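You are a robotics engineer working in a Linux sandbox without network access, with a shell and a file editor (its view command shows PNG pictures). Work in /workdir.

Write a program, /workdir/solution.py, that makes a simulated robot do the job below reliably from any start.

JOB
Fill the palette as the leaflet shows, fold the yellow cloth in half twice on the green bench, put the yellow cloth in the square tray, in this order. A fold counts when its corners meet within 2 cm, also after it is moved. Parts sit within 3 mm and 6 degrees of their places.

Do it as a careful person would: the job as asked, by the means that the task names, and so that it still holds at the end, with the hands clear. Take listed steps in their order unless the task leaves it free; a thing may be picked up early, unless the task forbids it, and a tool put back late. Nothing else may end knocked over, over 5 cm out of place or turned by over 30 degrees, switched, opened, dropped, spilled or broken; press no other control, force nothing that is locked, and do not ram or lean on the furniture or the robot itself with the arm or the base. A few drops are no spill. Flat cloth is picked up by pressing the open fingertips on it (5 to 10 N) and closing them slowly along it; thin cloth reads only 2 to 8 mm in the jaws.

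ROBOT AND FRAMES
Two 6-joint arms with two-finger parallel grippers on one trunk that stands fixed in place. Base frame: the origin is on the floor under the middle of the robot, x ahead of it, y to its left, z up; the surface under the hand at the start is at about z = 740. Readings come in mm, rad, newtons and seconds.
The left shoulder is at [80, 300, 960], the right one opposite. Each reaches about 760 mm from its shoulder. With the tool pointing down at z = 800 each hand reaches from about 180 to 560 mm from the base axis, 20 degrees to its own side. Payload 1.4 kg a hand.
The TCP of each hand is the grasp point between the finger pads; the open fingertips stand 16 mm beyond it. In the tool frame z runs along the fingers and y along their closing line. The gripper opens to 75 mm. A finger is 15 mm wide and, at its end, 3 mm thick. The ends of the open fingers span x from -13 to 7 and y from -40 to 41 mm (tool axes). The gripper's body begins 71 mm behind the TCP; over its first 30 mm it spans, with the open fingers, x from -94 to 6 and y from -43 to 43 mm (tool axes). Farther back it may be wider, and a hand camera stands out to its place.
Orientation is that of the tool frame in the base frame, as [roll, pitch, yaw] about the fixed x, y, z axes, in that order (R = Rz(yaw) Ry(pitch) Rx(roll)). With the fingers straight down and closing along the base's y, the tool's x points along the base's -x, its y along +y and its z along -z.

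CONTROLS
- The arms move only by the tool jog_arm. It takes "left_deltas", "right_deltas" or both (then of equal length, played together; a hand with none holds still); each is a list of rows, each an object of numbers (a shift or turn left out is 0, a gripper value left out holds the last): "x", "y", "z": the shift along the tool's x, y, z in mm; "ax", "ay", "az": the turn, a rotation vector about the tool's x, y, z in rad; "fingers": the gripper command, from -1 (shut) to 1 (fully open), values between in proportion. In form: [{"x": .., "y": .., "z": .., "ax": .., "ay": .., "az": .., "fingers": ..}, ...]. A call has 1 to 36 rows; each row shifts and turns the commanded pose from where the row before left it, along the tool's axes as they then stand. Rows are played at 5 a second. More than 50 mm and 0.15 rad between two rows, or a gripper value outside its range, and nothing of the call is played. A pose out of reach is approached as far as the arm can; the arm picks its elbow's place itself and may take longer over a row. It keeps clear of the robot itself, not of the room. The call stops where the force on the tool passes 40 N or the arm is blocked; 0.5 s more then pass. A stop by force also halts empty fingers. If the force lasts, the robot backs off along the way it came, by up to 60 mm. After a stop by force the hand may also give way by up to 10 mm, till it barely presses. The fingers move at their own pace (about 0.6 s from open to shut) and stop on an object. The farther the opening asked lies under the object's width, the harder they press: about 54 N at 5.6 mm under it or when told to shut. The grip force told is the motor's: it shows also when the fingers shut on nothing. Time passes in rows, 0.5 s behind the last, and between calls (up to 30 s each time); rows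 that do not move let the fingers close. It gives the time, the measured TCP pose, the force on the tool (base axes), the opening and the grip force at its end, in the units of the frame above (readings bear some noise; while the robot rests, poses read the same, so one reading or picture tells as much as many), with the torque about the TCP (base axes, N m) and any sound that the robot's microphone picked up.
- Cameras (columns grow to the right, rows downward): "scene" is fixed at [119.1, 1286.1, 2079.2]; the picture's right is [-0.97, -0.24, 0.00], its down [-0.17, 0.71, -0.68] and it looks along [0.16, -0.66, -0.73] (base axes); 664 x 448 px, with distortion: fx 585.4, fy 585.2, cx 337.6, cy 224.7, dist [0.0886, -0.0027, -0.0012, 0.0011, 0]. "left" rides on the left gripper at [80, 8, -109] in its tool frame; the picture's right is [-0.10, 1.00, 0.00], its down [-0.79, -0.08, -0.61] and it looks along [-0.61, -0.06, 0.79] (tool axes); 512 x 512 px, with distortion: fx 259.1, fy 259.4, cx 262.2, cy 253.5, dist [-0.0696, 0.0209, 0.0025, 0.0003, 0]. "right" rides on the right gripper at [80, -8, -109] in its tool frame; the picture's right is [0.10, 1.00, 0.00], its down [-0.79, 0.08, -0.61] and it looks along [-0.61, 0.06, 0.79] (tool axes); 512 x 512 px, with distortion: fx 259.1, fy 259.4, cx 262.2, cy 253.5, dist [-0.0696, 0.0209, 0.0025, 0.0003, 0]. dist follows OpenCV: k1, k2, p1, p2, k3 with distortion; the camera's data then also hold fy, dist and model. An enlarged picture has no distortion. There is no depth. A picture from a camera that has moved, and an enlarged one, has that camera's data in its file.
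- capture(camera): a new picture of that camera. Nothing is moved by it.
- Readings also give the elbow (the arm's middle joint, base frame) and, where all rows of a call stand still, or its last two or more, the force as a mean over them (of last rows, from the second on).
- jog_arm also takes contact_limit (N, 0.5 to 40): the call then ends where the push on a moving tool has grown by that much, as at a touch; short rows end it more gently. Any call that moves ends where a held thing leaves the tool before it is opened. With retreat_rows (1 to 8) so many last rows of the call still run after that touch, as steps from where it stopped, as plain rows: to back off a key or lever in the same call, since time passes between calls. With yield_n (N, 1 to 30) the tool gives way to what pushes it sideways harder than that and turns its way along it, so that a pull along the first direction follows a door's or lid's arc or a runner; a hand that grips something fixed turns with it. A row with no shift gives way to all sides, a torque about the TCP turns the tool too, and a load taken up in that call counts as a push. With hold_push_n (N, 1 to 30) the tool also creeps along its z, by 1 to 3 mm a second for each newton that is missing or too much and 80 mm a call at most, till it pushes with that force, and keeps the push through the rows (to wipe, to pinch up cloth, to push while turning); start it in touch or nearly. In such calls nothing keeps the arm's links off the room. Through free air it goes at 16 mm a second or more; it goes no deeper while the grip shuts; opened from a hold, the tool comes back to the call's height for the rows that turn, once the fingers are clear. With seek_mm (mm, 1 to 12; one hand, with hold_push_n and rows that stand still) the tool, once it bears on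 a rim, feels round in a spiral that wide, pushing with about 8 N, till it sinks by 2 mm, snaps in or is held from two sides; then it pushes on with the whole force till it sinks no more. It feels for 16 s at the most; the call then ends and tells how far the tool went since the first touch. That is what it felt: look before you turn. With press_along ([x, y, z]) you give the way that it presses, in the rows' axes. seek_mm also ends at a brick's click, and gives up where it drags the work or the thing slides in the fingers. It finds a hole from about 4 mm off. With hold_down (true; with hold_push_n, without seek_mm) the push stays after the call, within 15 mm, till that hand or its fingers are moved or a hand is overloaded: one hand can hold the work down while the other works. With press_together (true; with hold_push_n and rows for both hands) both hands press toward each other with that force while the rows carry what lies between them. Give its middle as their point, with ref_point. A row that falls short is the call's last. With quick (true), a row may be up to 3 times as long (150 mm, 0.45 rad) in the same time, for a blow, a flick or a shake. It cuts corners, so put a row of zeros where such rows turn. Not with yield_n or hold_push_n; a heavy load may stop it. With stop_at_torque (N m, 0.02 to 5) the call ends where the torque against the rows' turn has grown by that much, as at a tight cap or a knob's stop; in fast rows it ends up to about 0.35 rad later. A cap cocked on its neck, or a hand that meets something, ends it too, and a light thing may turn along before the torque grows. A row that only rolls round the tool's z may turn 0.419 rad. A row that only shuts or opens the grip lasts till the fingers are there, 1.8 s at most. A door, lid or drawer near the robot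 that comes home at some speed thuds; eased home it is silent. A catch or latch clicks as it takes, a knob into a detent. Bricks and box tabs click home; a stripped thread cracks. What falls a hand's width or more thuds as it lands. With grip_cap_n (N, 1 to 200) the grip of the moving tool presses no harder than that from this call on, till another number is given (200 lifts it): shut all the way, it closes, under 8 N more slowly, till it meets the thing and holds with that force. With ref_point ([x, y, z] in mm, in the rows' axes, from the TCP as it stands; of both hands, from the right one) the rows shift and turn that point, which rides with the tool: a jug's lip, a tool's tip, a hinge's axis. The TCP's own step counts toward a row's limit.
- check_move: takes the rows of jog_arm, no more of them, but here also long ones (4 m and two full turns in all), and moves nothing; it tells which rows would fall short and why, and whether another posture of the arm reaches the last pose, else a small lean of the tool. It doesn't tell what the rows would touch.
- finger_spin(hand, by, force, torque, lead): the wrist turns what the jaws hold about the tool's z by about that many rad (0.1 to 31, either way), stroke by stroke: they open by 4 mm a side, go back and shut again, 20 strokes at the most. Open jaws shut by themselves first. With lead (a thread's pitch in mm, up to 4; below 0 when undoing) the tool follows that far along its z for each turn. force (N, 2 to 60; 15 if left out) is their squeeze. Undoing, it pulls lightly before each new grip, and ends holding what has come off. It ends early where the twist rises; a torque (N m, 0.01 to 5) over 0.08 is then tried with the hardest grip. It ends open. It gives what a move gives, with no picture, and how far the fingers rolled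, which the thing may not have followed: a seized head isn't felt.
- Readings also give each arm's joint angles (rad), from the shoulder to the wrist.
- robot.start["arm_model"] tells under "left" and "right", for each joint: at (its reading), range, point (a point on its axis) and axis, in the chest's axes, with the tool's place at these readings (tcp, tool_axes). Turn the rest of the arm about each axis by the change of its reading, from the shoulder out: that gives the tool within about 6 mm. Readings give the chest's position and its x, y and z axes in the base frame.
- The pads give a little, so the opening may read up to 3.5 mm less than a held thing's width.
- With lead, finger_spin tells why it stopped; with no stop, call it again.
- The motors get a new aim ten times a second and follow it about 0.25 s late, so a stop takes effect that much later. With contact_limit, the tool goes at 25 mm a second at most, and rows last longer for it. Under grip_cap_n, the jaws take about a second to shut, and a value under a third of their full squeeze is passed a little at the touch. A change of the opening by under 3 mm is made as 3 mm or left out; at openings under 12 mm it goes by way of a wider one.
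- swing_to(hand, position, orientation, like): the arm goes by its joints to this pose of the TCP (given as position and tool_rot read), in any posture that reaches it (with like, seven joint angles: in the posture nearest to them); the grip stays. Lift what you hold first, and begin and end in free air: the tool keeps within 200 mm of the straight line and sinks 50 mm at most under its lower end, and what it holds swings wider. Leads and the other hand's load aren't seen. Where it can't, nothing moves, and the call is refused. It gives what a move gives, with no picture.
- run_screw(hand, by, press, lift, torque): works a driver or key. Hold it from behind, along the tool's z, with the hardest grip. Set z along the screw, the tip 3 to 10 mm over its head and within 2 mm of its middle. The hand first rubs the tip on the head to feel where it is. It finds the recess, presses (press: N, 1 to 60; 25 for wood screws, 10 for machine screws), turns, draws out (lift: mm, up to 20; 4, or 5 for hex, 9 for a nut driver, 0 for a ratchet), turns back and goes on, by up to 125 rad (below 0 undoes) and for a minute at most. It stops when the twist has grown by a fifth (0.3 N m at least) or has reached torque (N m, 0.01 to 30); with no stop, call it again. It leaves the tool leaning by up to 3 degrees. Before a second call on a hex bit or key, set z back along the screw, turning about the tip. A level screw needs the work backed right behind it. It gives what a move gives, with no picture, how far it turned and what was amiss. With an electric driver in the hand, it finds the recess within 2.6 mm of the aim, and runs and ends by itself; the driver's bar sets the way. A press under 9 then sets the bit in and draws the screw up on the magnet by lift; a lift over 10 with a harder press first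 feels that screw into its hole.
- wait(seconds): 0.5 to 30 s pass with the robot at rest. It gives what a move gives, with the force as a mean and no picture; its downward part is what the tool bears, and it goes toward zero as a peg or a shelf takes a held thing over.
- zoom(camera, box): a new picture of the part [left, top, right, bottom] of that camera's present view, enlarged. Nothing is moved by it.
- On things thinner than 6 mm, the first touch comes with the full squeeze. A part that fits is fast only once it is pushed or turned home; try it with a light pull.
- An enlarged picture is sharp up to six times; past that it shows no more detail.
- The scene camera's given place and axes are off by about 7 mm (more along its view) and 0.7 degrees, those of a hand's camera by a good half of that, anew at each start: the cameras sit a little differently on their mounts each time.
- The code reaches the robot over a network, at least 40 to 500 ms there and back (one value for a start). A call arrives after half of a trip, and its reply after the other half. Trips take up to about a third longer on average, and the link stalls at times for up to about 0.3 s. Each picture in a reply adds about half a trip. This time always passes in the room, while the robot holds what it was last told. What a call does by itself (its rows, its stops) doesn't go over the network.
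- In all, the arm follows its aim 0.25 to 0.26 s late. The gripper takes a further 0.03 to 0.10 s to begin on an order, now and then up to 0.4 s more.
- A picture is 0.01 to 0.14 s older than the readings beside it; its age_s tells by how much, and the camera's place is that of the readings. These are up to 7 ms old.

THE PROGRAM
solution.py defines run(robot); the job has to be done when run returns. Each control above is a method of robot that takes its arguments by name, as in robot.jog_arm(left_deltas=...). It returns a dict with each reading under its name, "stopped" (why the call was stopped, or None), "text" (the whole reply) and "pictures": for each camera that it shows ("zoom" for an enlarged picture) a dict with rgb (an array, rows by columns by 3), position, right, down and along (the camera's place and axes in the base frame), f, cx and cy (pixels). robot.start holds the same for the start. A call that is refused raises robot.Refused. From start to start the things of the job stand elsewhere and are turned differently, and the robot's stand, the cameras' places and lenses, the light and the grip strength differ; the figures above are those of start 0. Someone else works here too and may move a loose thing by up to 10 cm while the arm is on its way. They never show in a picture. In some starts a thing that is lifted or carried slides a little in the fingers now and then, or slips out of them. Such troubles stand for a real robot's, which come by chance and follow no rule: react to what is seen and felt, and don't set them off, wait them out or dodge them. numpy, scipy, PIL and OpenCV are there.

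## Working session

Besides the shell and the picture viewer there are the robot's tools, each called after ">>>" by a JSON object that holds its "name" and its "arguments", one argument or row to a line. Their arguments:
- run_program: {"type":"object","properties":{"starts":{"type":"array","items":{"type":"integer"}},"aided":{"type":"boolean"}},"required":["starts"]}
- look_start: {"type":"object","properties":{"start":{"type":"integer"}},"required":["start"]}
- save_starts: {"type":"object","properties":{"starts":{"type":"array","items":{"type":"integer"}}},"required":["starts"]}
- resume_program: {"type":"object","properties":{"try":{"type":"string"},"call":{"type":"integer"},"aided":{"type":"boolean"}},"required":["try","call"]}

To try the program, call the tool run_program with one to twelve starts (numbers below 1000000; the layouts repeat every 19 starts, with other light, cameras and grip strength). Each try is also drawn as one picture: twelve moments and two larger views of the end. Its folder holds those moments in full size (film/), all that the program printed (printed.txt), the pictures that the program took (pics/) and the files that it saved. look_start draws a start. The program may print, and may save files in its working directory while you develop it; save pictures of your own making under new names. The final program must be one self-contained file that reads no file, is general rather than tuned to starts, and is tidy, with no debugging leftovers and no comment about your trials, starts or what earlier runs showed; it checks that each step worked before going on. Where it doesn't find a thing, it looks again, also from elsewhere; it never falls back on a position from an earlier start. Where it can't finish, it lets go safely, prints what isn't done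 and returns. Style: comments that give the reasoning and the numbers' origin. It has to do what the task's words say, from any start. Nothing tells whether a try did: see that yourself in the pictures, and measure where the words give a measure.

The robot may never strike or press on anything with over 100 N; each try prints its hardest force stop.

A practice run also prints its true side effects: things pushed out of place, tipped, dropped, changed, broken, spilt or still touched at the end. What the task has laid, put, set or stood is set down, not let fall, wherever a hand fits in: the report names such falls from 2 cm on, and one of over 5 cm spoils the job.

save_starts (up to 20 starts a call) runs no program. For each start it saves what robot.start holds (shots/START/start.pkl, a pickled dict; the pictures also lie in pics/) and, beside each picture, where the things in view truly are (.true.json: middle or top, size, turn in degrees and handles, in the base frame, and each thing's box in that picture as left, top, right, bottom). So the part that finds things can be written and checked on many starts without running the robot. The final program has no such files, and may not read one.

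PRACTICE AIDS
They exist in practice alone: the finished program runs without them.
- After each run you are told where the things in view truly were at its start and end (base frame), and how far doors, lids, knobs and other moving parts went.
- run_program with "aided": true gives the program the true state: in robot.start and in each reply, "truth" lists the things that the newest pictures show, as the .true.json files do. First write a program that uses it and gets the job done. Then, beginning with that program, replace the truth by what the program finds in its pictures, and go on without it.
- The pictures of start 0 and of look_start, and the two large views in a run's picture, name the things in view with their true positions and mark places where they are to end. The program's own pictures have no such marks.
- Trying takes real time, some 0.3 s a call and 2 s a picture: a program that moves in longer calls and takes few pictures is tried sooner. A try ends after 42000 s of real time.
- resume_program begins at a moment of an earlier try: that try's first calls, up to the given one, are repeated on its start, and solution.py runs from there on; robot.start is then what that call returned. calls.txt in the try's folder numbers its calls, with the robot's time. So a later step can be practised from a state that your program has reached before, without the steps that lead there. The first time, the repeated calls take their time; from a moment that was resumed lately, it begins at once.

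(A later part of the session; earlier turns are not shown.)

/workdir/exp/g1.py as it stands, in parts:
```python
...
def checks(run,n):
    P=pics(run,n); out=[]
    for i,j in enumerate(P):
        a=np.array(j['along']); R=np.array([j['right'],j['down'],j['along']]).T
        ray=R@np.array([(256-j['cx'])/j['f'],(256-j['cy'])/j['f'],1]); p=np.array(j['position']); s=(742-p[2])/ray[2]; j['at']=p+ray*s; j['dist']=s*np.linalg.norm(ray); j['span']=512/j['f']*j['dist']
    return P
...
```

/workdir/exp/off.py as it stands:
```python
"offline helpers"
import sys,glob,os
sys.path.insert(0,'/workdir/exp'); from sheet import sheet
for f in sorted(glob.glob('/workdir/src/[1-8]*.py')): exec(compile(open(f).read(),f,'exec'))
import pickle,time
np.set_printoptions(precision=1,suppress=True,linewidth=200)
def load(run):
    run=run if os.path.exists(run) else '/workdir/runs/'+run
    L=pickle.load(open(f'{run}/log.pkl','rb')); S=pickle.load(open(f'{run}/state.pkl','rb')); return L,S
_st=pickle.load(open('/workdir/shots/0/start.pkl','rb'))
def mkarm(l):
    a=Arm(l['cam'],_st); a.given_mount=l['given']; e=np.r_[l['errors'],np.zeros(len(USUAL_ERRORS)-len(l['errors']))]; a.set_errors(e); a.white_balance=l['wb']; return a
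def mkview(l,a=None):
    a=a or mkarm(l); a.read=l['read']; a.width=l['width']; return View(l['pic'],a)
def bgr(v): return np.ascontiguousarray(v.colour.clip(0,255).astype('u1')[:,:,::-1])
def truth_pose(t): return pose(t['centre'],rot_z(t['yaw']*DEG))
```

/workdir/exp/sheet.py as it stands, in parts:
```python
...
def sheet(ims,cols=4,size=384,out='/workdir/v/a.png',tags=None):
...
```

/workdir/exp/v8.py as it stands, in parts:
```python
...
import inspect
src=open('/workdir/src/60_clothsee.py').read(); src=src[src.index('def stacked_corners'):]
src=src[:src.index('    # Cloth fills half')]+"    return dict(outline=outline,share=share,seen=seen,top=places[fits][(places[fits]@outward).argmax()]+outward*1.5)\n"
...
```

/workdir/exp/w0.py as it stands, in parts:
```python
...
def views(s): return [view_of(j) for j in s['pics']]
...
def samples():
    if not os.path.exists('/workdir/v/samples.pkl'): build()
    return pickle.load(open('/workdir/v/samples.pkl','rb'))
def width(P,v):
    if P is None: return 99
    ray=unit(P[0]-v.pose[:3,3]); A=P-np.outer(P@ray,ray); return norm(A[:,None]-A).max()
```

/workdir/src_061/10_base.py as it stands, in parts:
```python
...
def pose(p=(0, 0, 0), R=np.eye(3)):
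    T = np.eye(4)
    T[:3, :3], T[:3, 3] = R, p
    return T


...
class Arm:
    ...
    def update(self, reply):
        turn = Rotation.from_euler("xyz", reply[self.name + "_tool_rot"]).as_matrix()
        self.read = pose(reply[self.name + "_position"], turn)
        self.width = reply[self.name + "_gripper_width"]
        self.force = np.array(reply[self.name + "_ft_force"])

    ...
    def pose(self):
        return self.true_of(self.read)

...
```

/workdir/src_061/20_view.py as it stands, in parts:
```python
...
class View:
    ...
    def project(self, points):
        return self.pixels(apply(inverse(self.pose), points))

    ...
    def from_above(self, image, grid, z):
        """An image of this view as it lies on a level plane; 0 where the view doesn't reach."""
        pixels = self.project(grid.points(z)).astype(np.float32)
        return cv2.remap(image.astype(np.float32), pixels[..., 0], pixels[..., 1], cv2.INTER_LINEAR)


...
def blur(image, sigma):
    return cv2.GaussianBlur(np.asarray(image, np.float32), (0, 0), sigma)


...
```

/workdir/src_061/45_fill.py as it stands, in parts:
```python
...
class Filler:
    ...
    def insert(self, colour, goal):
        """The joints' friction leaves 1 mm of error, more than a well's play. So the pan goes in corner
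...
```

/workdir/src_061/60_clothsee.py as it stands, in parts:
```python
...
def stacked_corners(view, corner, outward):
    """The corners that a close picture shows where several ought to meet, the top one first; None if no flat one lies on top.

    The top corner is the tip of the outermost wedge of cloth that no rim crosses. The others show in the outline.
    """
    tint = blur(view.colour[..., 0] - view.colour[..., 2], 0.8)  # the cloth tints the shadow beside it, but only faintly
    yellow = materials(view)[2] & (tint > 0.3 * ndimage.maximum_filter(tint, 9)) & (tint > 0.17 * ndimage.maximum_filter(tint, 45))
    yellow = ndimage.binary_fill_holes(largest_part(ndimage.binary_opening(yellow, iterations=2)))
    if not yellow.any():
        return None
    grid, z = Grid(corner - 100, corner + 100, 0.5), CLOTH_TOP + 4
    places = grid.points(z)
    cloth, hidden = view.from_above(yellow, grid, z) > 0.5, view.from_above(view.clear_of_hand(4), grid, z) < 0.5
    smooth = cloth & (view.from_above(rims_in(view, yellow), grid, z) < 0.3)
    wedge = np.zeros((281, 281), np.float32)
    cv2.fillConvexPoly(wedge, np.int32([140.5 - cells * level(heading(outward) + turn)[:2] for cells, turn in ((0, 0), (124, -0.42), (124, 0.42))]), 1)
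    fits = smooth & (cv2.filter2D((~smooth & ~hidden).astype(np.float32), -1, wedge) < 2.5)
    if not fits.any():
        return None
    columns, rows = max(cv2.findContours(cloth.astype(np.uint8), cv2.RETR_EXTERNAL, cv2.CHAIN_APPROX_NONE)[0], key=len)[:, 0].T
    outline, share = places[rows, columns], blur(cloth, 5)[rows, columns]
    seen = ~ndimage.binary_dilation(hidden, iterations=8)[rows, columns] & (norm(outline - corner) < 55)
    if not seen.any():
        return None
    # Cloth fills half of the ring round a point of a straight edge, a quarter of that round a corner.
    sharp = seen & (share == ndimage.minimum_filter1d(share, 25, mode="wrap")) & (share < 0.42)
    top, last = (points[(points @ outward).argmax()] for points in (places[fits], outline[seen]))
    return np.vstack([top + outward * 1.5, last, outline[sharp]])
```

View /workdir/v/a.png

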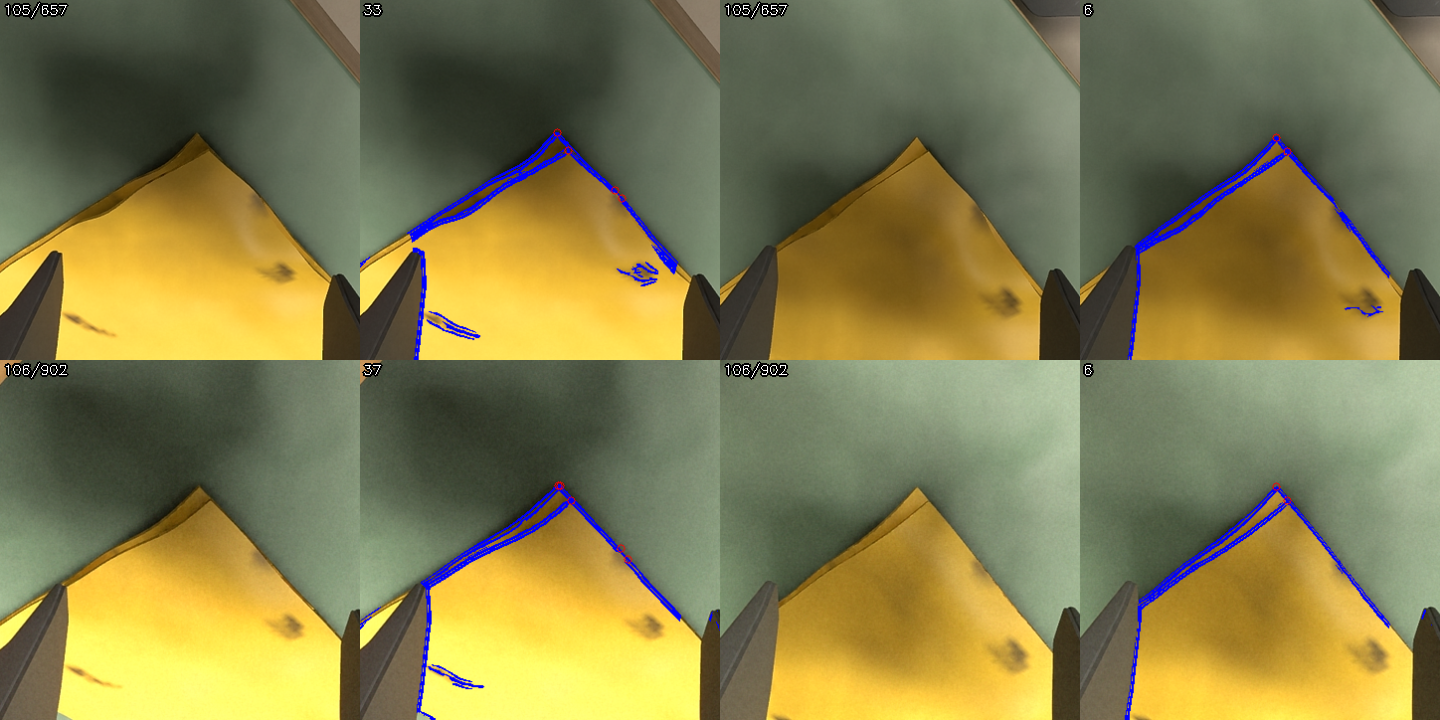

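```bash
cd /workdir; python3 - <<'EOF'
import re
p='src/60_clothsee.py'; s=open(p).read()
s=s.replace("""    smooth = cloth & (view.from_above(rims_in""","""    disc = cv2.getStructuringElement(cv2.MORPH_ELLIPSE, (31, 31))  # a stain at the rim bites a notch out of the outline
    whole = cv2.morphologyEx(cloth.astype(np.uint8), cv2.MORPH_CLOSE, disc)
    smooth = cloth & (view.from_above(rims_in""")
s=s.replace("cv2.findContours(cloth.astype(np.uint8), cv2.RETR_EXTERNAL, cv2.CHAIN_APPROX_NONE)[0], key=len)","cv2.findContours(whole, cv2.RETR_EXTERNAL, cv2.CHAIN_APPROX_NONE)[0], key=len)")
s=s.replace("blur(cloth, 5)[rows, columns]","blur(whole, 5)[rows, columns]")
open(p,'w').write(s)
EOF
cat > exp/w2.py <<'EOF'
"readings of all samples -> v/read.pkl"
exec(open('/workdir/exp/w0.py').read())
from multiprocessing import Pool
cv2.setNumThreads(1)
def one(s):
    o=[]
    for v in views(s):
        P=stacked_corners(v,s['corner'],s['outward']); o.append((P,width(P,v),v.pose[:3,3]))
    return o
S=samples(); K=sys.argv[1].split(','); R=pickle.load(open('/workdir/v/read.pkl','rb')) if os.path.exists('/workdir/v/read.pkl') else {}
S=[s for s in S if s['kind'] in K]
with Pool(2) as p: R.update({s['name']:o for s,o in zip(S,p.map(one,S))})
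pickle.dump(R,open('/workdir/v/read.pkl','wb'))
for k in K:
    print(k,*['%d:%s %s |'%(round(s['d']),'/'.join('%.0f'%o[1] for o in R[s['name']]),s['name']) for s in sorted((s for s in S if s['kind']==k and s['d'] is not None),key=lambda s:s['d'])])
EOF
time python3 exp/w2.py stack,intray,check1
```

```text
stack 9:8/7 60/44/52 | 9:6/4 58/19/58 | 9:11/9 60/21/46 | 10:6/2 58/9/52 | 11:13/11 58/2/52 | 11:6/2 60/38/135 | 12:11/10 58/6/58 | 12:14/13 59/14/46 | 12:10/8 60/21/147 | 13:12/17 58/44/58 | 13:11/8 58/21/52 | 13:12/14 60/47/46 | 13:10/11 60/38/52 | 14:14/14 59/28/46 | 14:21/20 53/44/50 | 15:11/10 53/6/40 | 16:14/13 60/25/52 | 16:28/12 53/38/40 | 16:15/14 53/47/40 | 16:10/10 59/38/52 | 16:15/13 59/2/46 | 16:15/12 56/72/169 | 16:16/14 59/25/57 | 17:13/13 59/21/46 | 18:10/17 58/10/58 | 18:15/13 60/9/46 | 19:17/4 58/47/52 | 19:48/38 53/21/40 | 20:15/15 60/28/100 | 20:9/7 59/19/52 | 20:19/17 53/19/42 | 20:18/18 53/19/40 | 21:26/31 56/65/424 | 21:14/19 56/65/165 | 21:43/35 53/21/42 | 21:26/26 56/64/134 | 21:20/21 59/44/52 | 22:18/16 56/69/468 | 22:17/17 59/9/50 | 22:14/13 53/2/42 | 22:23/23 60/25/166 | 22:28/18 56/62/146 | 23:22/22 60/28/46 | 23:27/21 59/6/52 | 23:21/22 58/25/58 | 23:22/20 60/2/46 | 23:22/24 53/9/40 | 23:27/26 53/28/40 | 23:23/23 53/9/42 | 23:25/18 56/73/225 | 23:17/18 60/19/52 | 24:14/14 58/14/53 | 24:22/20 60/6/52 | 24:52/49 56/69/201 | 24:19/20 58/28/52 | 24:25/25 53/28/42 | 25:22/21 56/77/151 | 25:19/18 56/68/146 | 25:16/16 56/75/155 | 25:23/17 53/44/141 | 26:45/27 56/64/223 | 27:24/26 53/2/130 | 28:26/19 53/2/132 | 28:58/58 53/2/40 | 29:29 60/19/127 | 30:27/20 53/44/139 | 31:14/13 60/9/156 | 31:16/32 60/10/114 | 31:26/26 56/64/302 | 32:57/53 59/47/47 | 32:31/32 56/77/256 | 33:31/28 53/14/69 | 33:36/26 56/73/153 | 35:11/14 59/10/52 | 44:41/26 53/28/150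 | 61:58/58 60/21/116 |
intray 9:3/2 105/907 | 10:10/9 58/6/90 | 10:11/9 58/6/83 | 11:9/9 58/19/77 | 11:11/11 101/1565 | 11:10/9 60/38/148 | 12:12/9 60/21/59 | 12:9/4 58/21/72 | 13:6/5 58/21/65 | 14:11/10 60/21/160 | 14:14/14 100/711 | 14:13/12 60/38/65 | 15:14/16 60/28/113 | 16:17/13 60/47/59 | 16:14/13 56/72/182 | 16:7/2 53/38/68 | 16:15/14 58/14/72 | 16:16/11 60/9/59 | 17:15/14 58/47/72 | 17:17/17 58/25/77 | 17:13/14 58/14/79 | 17:12/5 107/791 | 17:14/9 103/891 | 18:18/17 60/44/65 | 18:16/16 106/1388 | 18:16/16 58/47/65 | 19:15/17 56/75/168 | 19:20/19 109/1864 | 20:20/13 58/28/65 | 21:20/19 58/44/72 | 22:19/17 53/2/154 | 22:19/20 58/9/65 | 23:51 56/69/481 | 24:14/12 56/68/159 | 25:23/24 56/64/321 | 25:19/21 111/3152 | 25:27/28 102/2380 | 25:26/25 53/44/169 | 26:6/5 104/3614 | 26:25/24 110/3452 | 27:37/24 56/62/165 | 27:27/27 56/73/238 | 28:17/12 108/2894 | 28:29/30 56/77/164 | 28:26/28 60/25/65 | 31:27/27 58/2/73 | 31:27/30 56/65/178 | 31:17/16 60/9/169 | 31:28/28 58/2/66 | 32:35/34 53/28/64 | 33:33/32 60/10/127 | 36:27/32 58/10/78 | 39:42/42 53/6/62 | 39:34/37 53/14/97 | 43:43/41 53/19/64 | 44:44/44 53/44/78 | 49:28/50 56/77/269 |
check1 2:11/5 58/47/32 | 3:9/4 58/14/33 | 3:10/14 58/38/38 | 3:4/4 60/25/152 | 3:3/1 60/44/38 | 4:1/1 60/6/38 | 5:3/3 60/38/40 | 5:1/0 60/38/38 | 5:2/1 60/14/48 | 5:1 53/38/28 | 5:5 53/47/28 | 5:6/4 60/25/38 | 5:5/5 60/21/32 | 6:20/7 56/77/242 | 6:7/7 60/19/40 | 6:6/6 60/44/40 | 6:5 53/25/28 | 6:6/5 60/21/133 | 6:1/1 60/28/32 | 6:1/1 56/64/120 | 6:2/2 56/73/120 | 6:6/6 60/19/38 | 6:6/7 60/2/32 | 7:7/4 60/28/34 | 7:1/1 58/6/38 | 7:8/7 60/2/64 | 7:27 53/14/57 | 7:24 53/19/28 | 7:39/2 56/64/209 | 7:0/0 58/28/32 | 7:3/1 60/47/32 | 7:8 53/25/29 | 7:1/1 58/9/32 | 7:19 53/44/127 | 8:7 53/21/28 | 8:8/7 58/2/32 | 8:1/0 58/44/38 | 8:7/8 60/21/34 | 8:8/9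 58/21/34 | 8:17 53/28/29 | 8:2/2 56/68/132 | 8:1/1 58/25/38 | 8:30/8 58/47/34 | 8:0/1 60/21/100 | 8:8/8 60/47/34 | 9:8 53/38/29 | 9:9/9 58/19/40 | 9:9/3 60/9/32 | 9:2 53/9/28 | 9:6/3 56/64/288 | 9:21 53/21/29 | 9:7 53/28/28 | 9:8/9 60/9/141 | 9:21/12 56/73/211 | 9:10/10 58/38/40 | 10:6/4 58/19/38 | 10:41/10 58/9/34 | 10:10/9 60/25/154 | 10:7 53/2/28 | 10:10/8 56/77/207 | 10:13/11 60/44/182 | 10:13/6 56/69/186 | 10:26/13 56/77/136 | 11:9/11 56/75/141 | 11:28/27 60/2/66 | 11:11 53/6/29 | 11:29 53/19/29 | 11:8/9 58/21/32 | 11:12/8 56/69/282 | 12:18 53/28/137 | 12:9/9 56/65/151 | 12:18 53/2/29 | 12:11 53/2/118 | 12:1/1 56/72/155 | 12:18 53/44/39 | 12:1/12 60/28/88 | 13:12/13 56/64/141 | 13:16/13 56/77/138 | 13:1/1 60/19/114 | 13:13/12 60/21/135 | 13:38/20 56/73/139 | 13:14/13 58/28/34 | 13:12/4 56/65/410 | 14:9 53/6/28 | 14:12/12 58/10/40 | 14:13/11 60/38/122 | 14:14/11 60/6/40 | 14:11/6 56/69/303 | 14:14/15 60/19/112 | 15:14/15 56/68/134 | 15:20/16 56/64/122 | 15:15/13 58/44/40 | 15:16/12 60/9/34 | 16:16 53/9/29 | 16:55/49 56/65/268 | 16:22 53/44/38 | 16:16/17 56/65/153 | 16:53 53/10/43 | 17:14/11 56/77/209 | 17:23 53/47/29 | 17:20/20 56/69/455 | 17:13/14 58/6/40 | 17:13/6 56/62/132 | 17:13/12 58/2/34 | 17:22/21 56/73/213 | 17:36 53/25/59 | 18:11/17 56/64/211 | 18:28/15 60/6/109 | 18:13/11 60/28/86 | 18:12/14 60/25/40 | 18:15/14 60/2/34 | 18:19/19 56/62/134 | 18:23 53/28/138 | 19:21 53/14/58 | 19:23/22 60/38/120 | 20:14/7 56/69/301 | 20:18/25 60/14/50 | 21:25/21 56/65/412 | 21:21/22 58/25/40 | 21:13/12 56/69/188 | 22:18/20 58/14/35 | 22:41/31 56/73/141 | 23:9 53/10/42 | 23:11/12 58/10/38 | 23:56/53 56/73/122 | 23:23/24/24/24 56/65/297 | 23:22/20 56/72/157 | 24:24/24 56/65/285 | 24:19/17 56/69/453 | 24:14 53/44/128 | 25:1/0 60/10/99 | 25:18/18 60/10/101 | 26:26/25 56/65/287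 | 26:62/24 56/77/244 | 27:23/24 60/21/102 | 28:16/16 60/9/143 | 30:42 53/2/119 | 31:30/23 56/64/290 | 32:25 53/14/31 | 33:39 53/25/58 | 34:24/23 60/44/180 | 35:55/56 56/65/299 | 36:38/37 56/64/192 | 37:48/49 56/69/284 | 42:39/40 60/6/111 | 43:24/22 56/75/143 | 43:46 53/14/30 | 48:34/40 60/14/32 | 52:64/46 56/65/310 |
real	2m11.071s
user	4m9.845s
sys	0m4.215s
```

```bash
cd /workdir; cat > exp/w3.py <<'EOF'
"shows samples: w3.py cols size names"
exec(open('/workdir/exp/w0.py').read())
S={s['name']:s for s in samples()}; R=pickle.load(open('/workdir/v/read.pkl','rb')); ims=[];tags=[]
for n in sys.argv[3:]:
    s=S[n]
    for v,(P,w,_) in list(zip(views(s),R[n]))[:2]:
        c=v.project(P[1] if P is not None else s['corner']).round().astype(int); im=bgr(v).astype('f4'); im=np.clip(im+1.2*(im-blur(im,3)),0,255)
        x0,y0=np.clip(c[0]-110,0,292),np.clip(c[1]-45,0,292); im=im[y0:y0+220,x0:x0+220]; im=np.clip(im*215/np.percentile(im[...,2],95),0,255).astype('u1'); im=cv2.resize(im,None,fx=2,fy=2,interpolation=cv2.INTER_CUBIC)
        Q=lambda p:tuple(((v.project(p)-[x0,y0])*2).round().astype(int))
        if P is not None:
            for p in P: cv2.circle(im,Q(p),6,(0,0,255),1)
        if s['C'] is not None:
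            for p in s['C']: cv2.circle(im,Q(p),3,(255,0,0),-1); cv2.putText(im,'%d'%(p[2]-740),Q(p+[0,-2,0]),0,.5,(255,255,255),1)
        ims.append(im); tags.append('%s %s/%.0f'%(n,'?' if s['d'] is None else round(s['d']),w))
sheet(ims,int(sys.argv[1]),int(sys.argv[2]),tags=tags)
EOF
python3 exp/w3.py 6 300 56/68/159 104/3614 108/2894 60/9/169 111/3152 53/2/154 59/19/52 53/2/42 58/14/53 56/75/155 59/10/52 60/10/114
```

```text
(no output)
```

View /workdir/v/a.png

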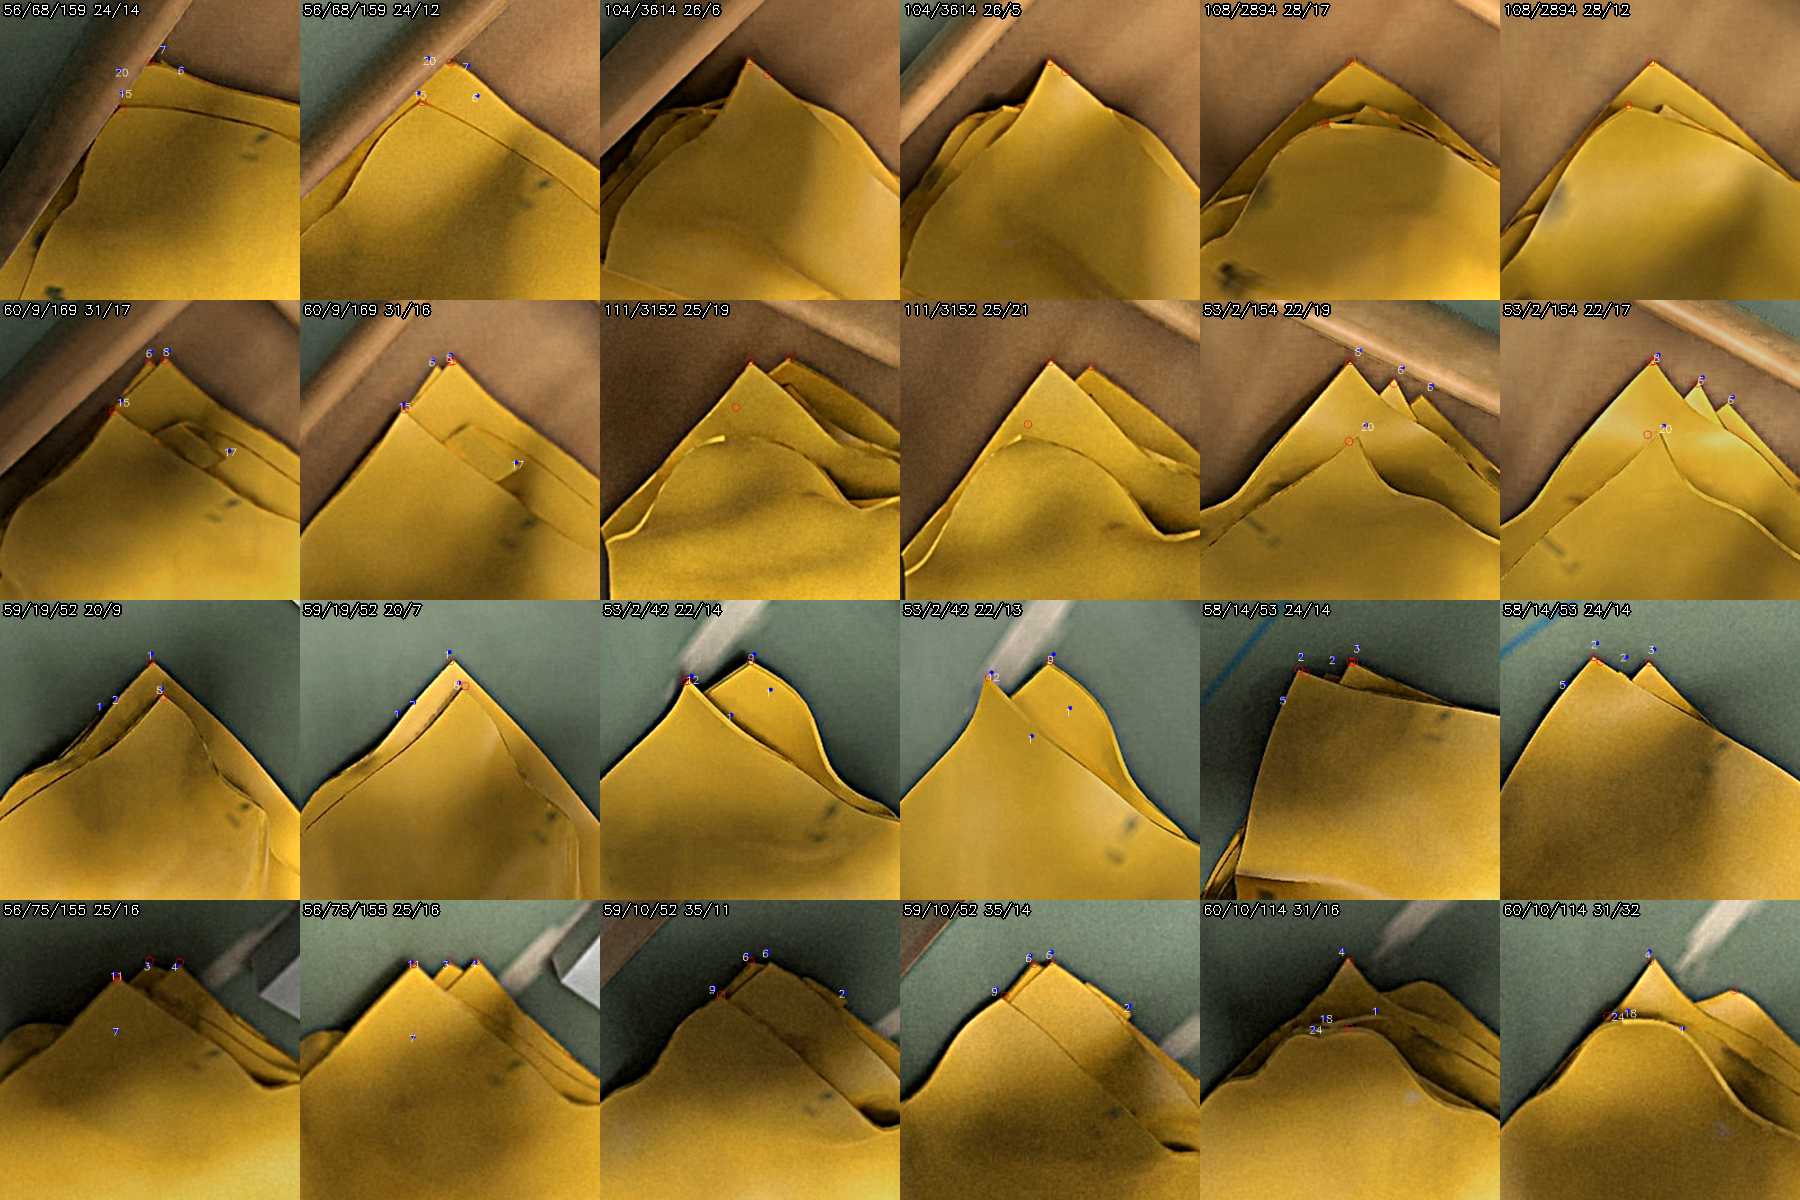

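```bash
cd /workdir; python3 - <<'EOF'
import sys,cv2; sys.path.insert(0,'exp'); from g1 import *
P=[j for j in checks('061',111) if 1150<j['k']<1340 and j['span']<250]
T=[]
for j in P[:14]:
    im=cv2.resize(cv2.imread(j['png']),(260,260),interpolation=cv2.INTER_AREA); cv2.putText(im,f"{j['k']} {j['at'][:2].round()}",(3,14),0,.5,(0,0,255),1); T.append(im)
T+=[T[0]*0]*(-len(T)%7); cv2.imwrite('v/a.png',np.vstack([np.hstack(T[i:i+7]) for i in range(0,len(T),7)]))
EOF
sed -n 1156,1180p runs/061_start111/calls.txt | tr '\n' ';'
```

```text
1156 1988.6 s wait;1157 1990.0 s wait;1158 1990.3 s zoom;1159 1990.9 s zoom;1160 1992.8 s jog_arm;1161 1994.2 s wait;1162 1994.6 s zoom;1163 1995.2 s zoom;1164 2000.3 s jog_arm;1165 2002.0 s jog_arm;1166 2003.4 s wait;1167 2003.8 s zoom;1168 2005.4 s jog_arm;1169 2006.6 s jog_arm;1170 2007.9 s jog_arm;1171 2010.2 s jog_arm;1172 2015.3 s jog_arm;1173 2016.8 s jog_arm;1174 2018.4 s jog_arm;1175 2019.8 s wait;1176 2020.2 s zoom;1177 2031.3 s jog_arm;1178 2032.6 s jog_arm;1179 2034.2 s jog_arm;1180 2035.5 s jog_arm;
```

View /workdir/v/a.png

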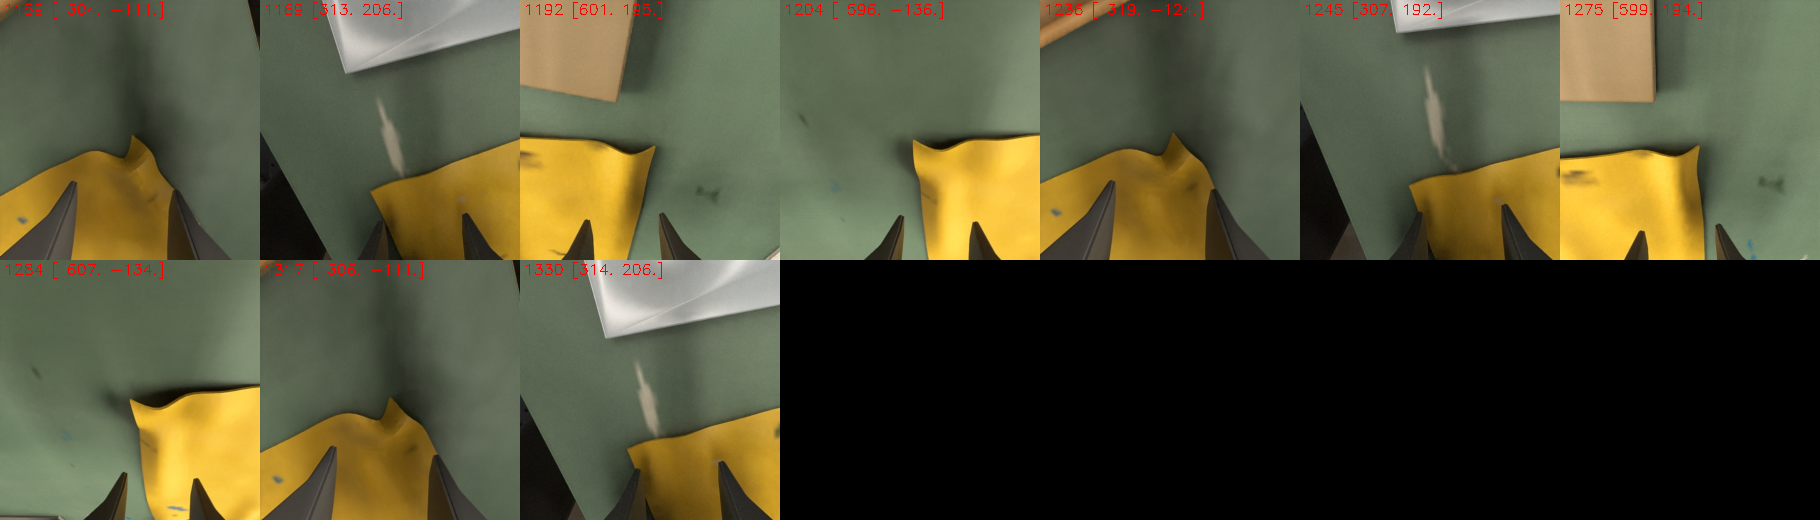

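```bash
cd /workdir
cat exp/t9.py; sed -n 232,338p src/10_base.py
```

```text
"kinematic dry run of main(): t9.py START"
import sys,os,re; sys.path.insert(0,'/workdir/exp'); from fake import *
for n in map(int,sys.argv[1:]):
    os.makedirs(f'/tmp/f/099_start{n}',exist_ok=True); os.chdir(f'/tmp/f/099_start{n}'); os.system('rm -f *')
    G={}; exec(compile(open('/workdir/solution.py').read(),'solution.py','exec'),G); globals().update({k:v for k,v in G.items() if k not in('G','n')})
    fk=Fake(n,G); rig,pal=setup(fk); fk.rig=rig; LIMIT[:]=[900,100,1e5]
    L=pickle.load(open(f'/workdir/runs/053_start{n}/log.pkl','rb'))
    def mk(l):
        a=getattr(rig,l['cam']); r,w=a.read,a.width; a.read=l['read']; a.width=l['width']; v=View(l['pic'],a); a.read,a.width=r,w; return v
    B=Bench([mk(l) for l in L[:6]],pal); G['survey']=lambda *a:B; st=G['slide_tray']
    def st2(r,b,t,g): o=fk.shut; fk.shut=6; st(r,b,t,g); fk.shut=o; G['find_tray']=lambda v:g; fk.poly=apply(g@inverse(t),fk.poly) if norm(fk.poly.mean(0)-t[:3,3])<50 else fk.poly
    G['slide_tray']=st2; G['outermost']=lambda v,p,*a:p; G['stacked_corners']=lambda v,c,o:np.array([c,c])
    def true(C): TRUTH['yellow cloth']=dict(TRUTH['yellow cloth'],own_corners=np.array(C).tolist())
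    sq=lambda m,hx,hy,a=0:np.array([m+rot_z(a)@[x*hx,y*hy,0] for x,y in ((-1,-1),(1,-1),(1,1),(-1,1))])
    def after(name,g):
        f=getattr(Folder,name)
        def h(F,*a): r=f(F,*a); g(F); return r
        setattr(Folder,name,h)
    def flat(F): fk.poly=sq(F.place,154,154); true(fk.poly); fk.shut=2.2
    def half(F): fk.poly=sq(at_height([F.hem+67,F.place[1]-5],740),78,154); true(fk.poly[[3,3,0,0]]); fk.shut=4; IDX[:]=[0,1,2,3]
    def quarter(F): fk.poly=sq(at_height([F.hem+67,F.place[1]+67],740),78,82); fk.shut=4.5; true(fk.poly[[3,3,3,3]])
    def intray(F): fk.poly=sq(F.tray[:3,3],78,82); true(fk.poly[[3,3,3,3]])
    after('plan_room',flat); after('open_up',flat); tt=Folder.take_top
    def tt2(F,*a): fk.shut=2.2; return tt(F,*a)
    Folder.take_top=tt2
    after('fold_once',half); after('fold_again',quarter); after('put_in_tray',intray)
    gaps={}
    def watch():
        g=-(sum(extents(a,a.true_of(fk.T[a.name])) for a in rig.arms)).min(); gaps[TAG[0]]=min(gaps.get(TAG[0],999),round(g))
    fk.watch=watch
    if os.environ.get('BAD'):
        q=[int(x) for x in os.environ['BAD'].split(',')]; G['stacked_corners']=lambda v,c,o:np.array([c,c+[(q.pop(0) if q else 0),0,0]])
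    try: main(rig,pal)
    except BaseException as e: print('EXC',repr(e),[(x.name,x.lineno) for x in traceback.extract_tb(e.__traceback__)][1:])
    print(n,round(fk.t),gaps,' '.join(STORY).replace('\n',';')[:600]); sys.stdout.flush(); os.system(r'grep -h "TROUB\|TOP\|^room" notes.txt | cut -c1-200')
    def __init__(self, robot):
        self.robot = robot
        self.left, self.right = Arm("left", robot.start), Arm("right", robot.start)
        self.arms = (self.left, self.right)
        self.moved = False

    def other(self, arm):
        return self.right if arm is self.left else self.left

    def take(self, reply):
        for arm in self.arms:
            arm.update(reply)
        return reply

    def wait(self, seconds=0.5):
        self.take(self.robot.wait(seconds=seconds))

    def rest(self):
        """Waits till the hands stand still. Once they were seen to swing, one calm reading may be chance."""
        needed = int(self.moved)
        for _ in range(12):
            if needed == 0:
                break
            before = [arm.read for arm in self.arms]
            self.wait()
            gone = max(norm(arm.read[:3, 3] - T[:3, 3]) for arm, T in zip(self.arms, before))
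            needed = needed - 1 if gone < 0.5 else 1 + (gone > 1.5)
        self.moved = False

    def send(self, rows, **options):
        """Plays rows ({arm: list}); gives why they were stopped, or None."""
        self.moved = True
        for first in range(0, len(next(iter(rows.values()))), CALL_ROWS):
            deltas = {arm.name + "_deltas": part[first:first + CALL_ROWS] for arm, part in rows.items()}
            try:
                reply = self.take(self.robot.jog_arm(**deltas, **options))
            except self.robot.Refused as refusal:
                note('TROUBLE refused', refusal)  #dev
                return str(refusal)
            if reply["stopped"] or "out of reach" in reply["text"]:
                return reply["stopped"] or "the hand fell short"
        return None

    def play(self, paths, step=ROW_MM, opening=None, loaded=False, **options):
        """Moves the arms together through true poses ({arm: [poses]}), `step` mm a row at most.

        `opening` holds for the whole move, or is a list with one for each pose. `loaded` tells
        that the hands are meant to end held back by something.
        """
        aims, openings = {arm: [arm.aim] for arm in paths}, []
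        for index, ends in enumerate(zip(*paths.values())):
            if any(arm.slack(T) < 0 for arm, T in zip(paths, ends)):
                raise Disturbed("a pose is out of reach")
            goals = [arm.motors_for(T) for arm, T in zip(paths, ends)]
            count = 1
            while True:
                legs = [[aims[arm][-1]] + [arm.between(aims[arm][-1], q, (i + 1) / count) for i in range(count)]
                        for arm, q in zip(paths, goals)]
                steps = [inverse(a) @ b for leg in legs for a, b in zip(leg, leg[1:])]
                turns = [np.abs(np.diff([arm.joints(T) for T in leg], axis=0)).max() for arm, leg in zip(paths, legs)]
                excess = max(max(norm(d[:3, 3]) / step, norm(rot_vector(d[:3, :3])) / ROW_RAD) for d in steps)
                excess = max(excess, min(max(turns) / ROW_JOINT, 30 / count)) / (3 if options.get("quick") else 1)
                if excess <= 1:
                    break
                count = int(np.ceil(count * excess))
            for arm, leg in zip(paths, legs):
                aims[arm] += leg[1:]
            openings += [opening[index] if np.ndim(opening) else opening] * count
        rows = {arm: [] for arm in aims}
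        for arm, chain in aims.items():
            for a, b, width in zip(chain, chain[1:], openings):
                arm.opening, d = arm.opening if width is None else width, inverse(a) @ b
                rows[arm].append(row(d[:3, 3], rot_vector(d[:3, :3]), arm.opening))
        stopped = self.send(rows, **options)
        for arm, chain in aims.items():
            # The robot doesn't tell its command, and shifts it at stops and after pressing. In free
            # air the tool rests within 5 mm of it, so the readings draw the belief back.
            miss = inverse(chain[-1]) @ arm.read
            share = 1.0 if stopped else 0.0 if loaded else 1.0 if norm(miss[:3, 3]) > 7 else 0.4
            arm.aim = chain[-1] @ pose(share * miss[:3, 3], rot(share * rot_vector(miss[:3, :3])))
        return stopped

    def move_both(self, paths, **options):
        stopped = self.play(paths, **options)
        if stopped:
            raise Disturbed(stopped)

    def move(self, arm, *path, **options):
        self.move_both({arm: list(path)}, **options)

    def settle(self, goals, within=1.5, tries=4):
        """Takes out what the joints' friction leaves between the hands and their poses ({arm: pose})."""
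        for _ in range(tries):
            off = {arm: [T] for arm, T in goals.items() if norm(T[:3, 3] - arm.pose[:3, 3]) > within}
            if not off:
                return
            for arm in off:
                arm.aim = arm.read
            self.move_both(off)

    def fingers(self, arms, opening, rows=1, **options):
        """Brings the jaws to an opening, evenly over so many rows."""
        steps = {arm: [{"fingers": finger_command(w)} for w in np.linspace(arm.opening, opening, rows + 1)[1:]] for arm in arms}
        for arm in arms:
            arm.opening = opening
        return self.send(steps, **options)
```

```bash
cd /workdir; ls; wc -l src/*.py
```

```text
__pycache__
cal
dry.sh
exp
final.sh
final_061.py
head.txt
mk.sh
mk2.sh
mk3.sh
pics
runs
shots
solution.py
src
src_028
src_029
src_033
src_034
src_035
src_036
src_043
src_044
src_049
src_050
src_051
src_052
src_053
src_056
src_058
src_059
src_060
src_061
start0
v
   364 src/10_base.py
   163 src/20_view.py
   247 src/30_calib.py
   262 src/35_bench.py
   228 src/40_pans.py
   338 src/45_fill.py
    50 src/50_tray.py
   247 src/60_clothsee.py
   715 src/70_fold.py
    66 src/90_run.py
  2680 total
```

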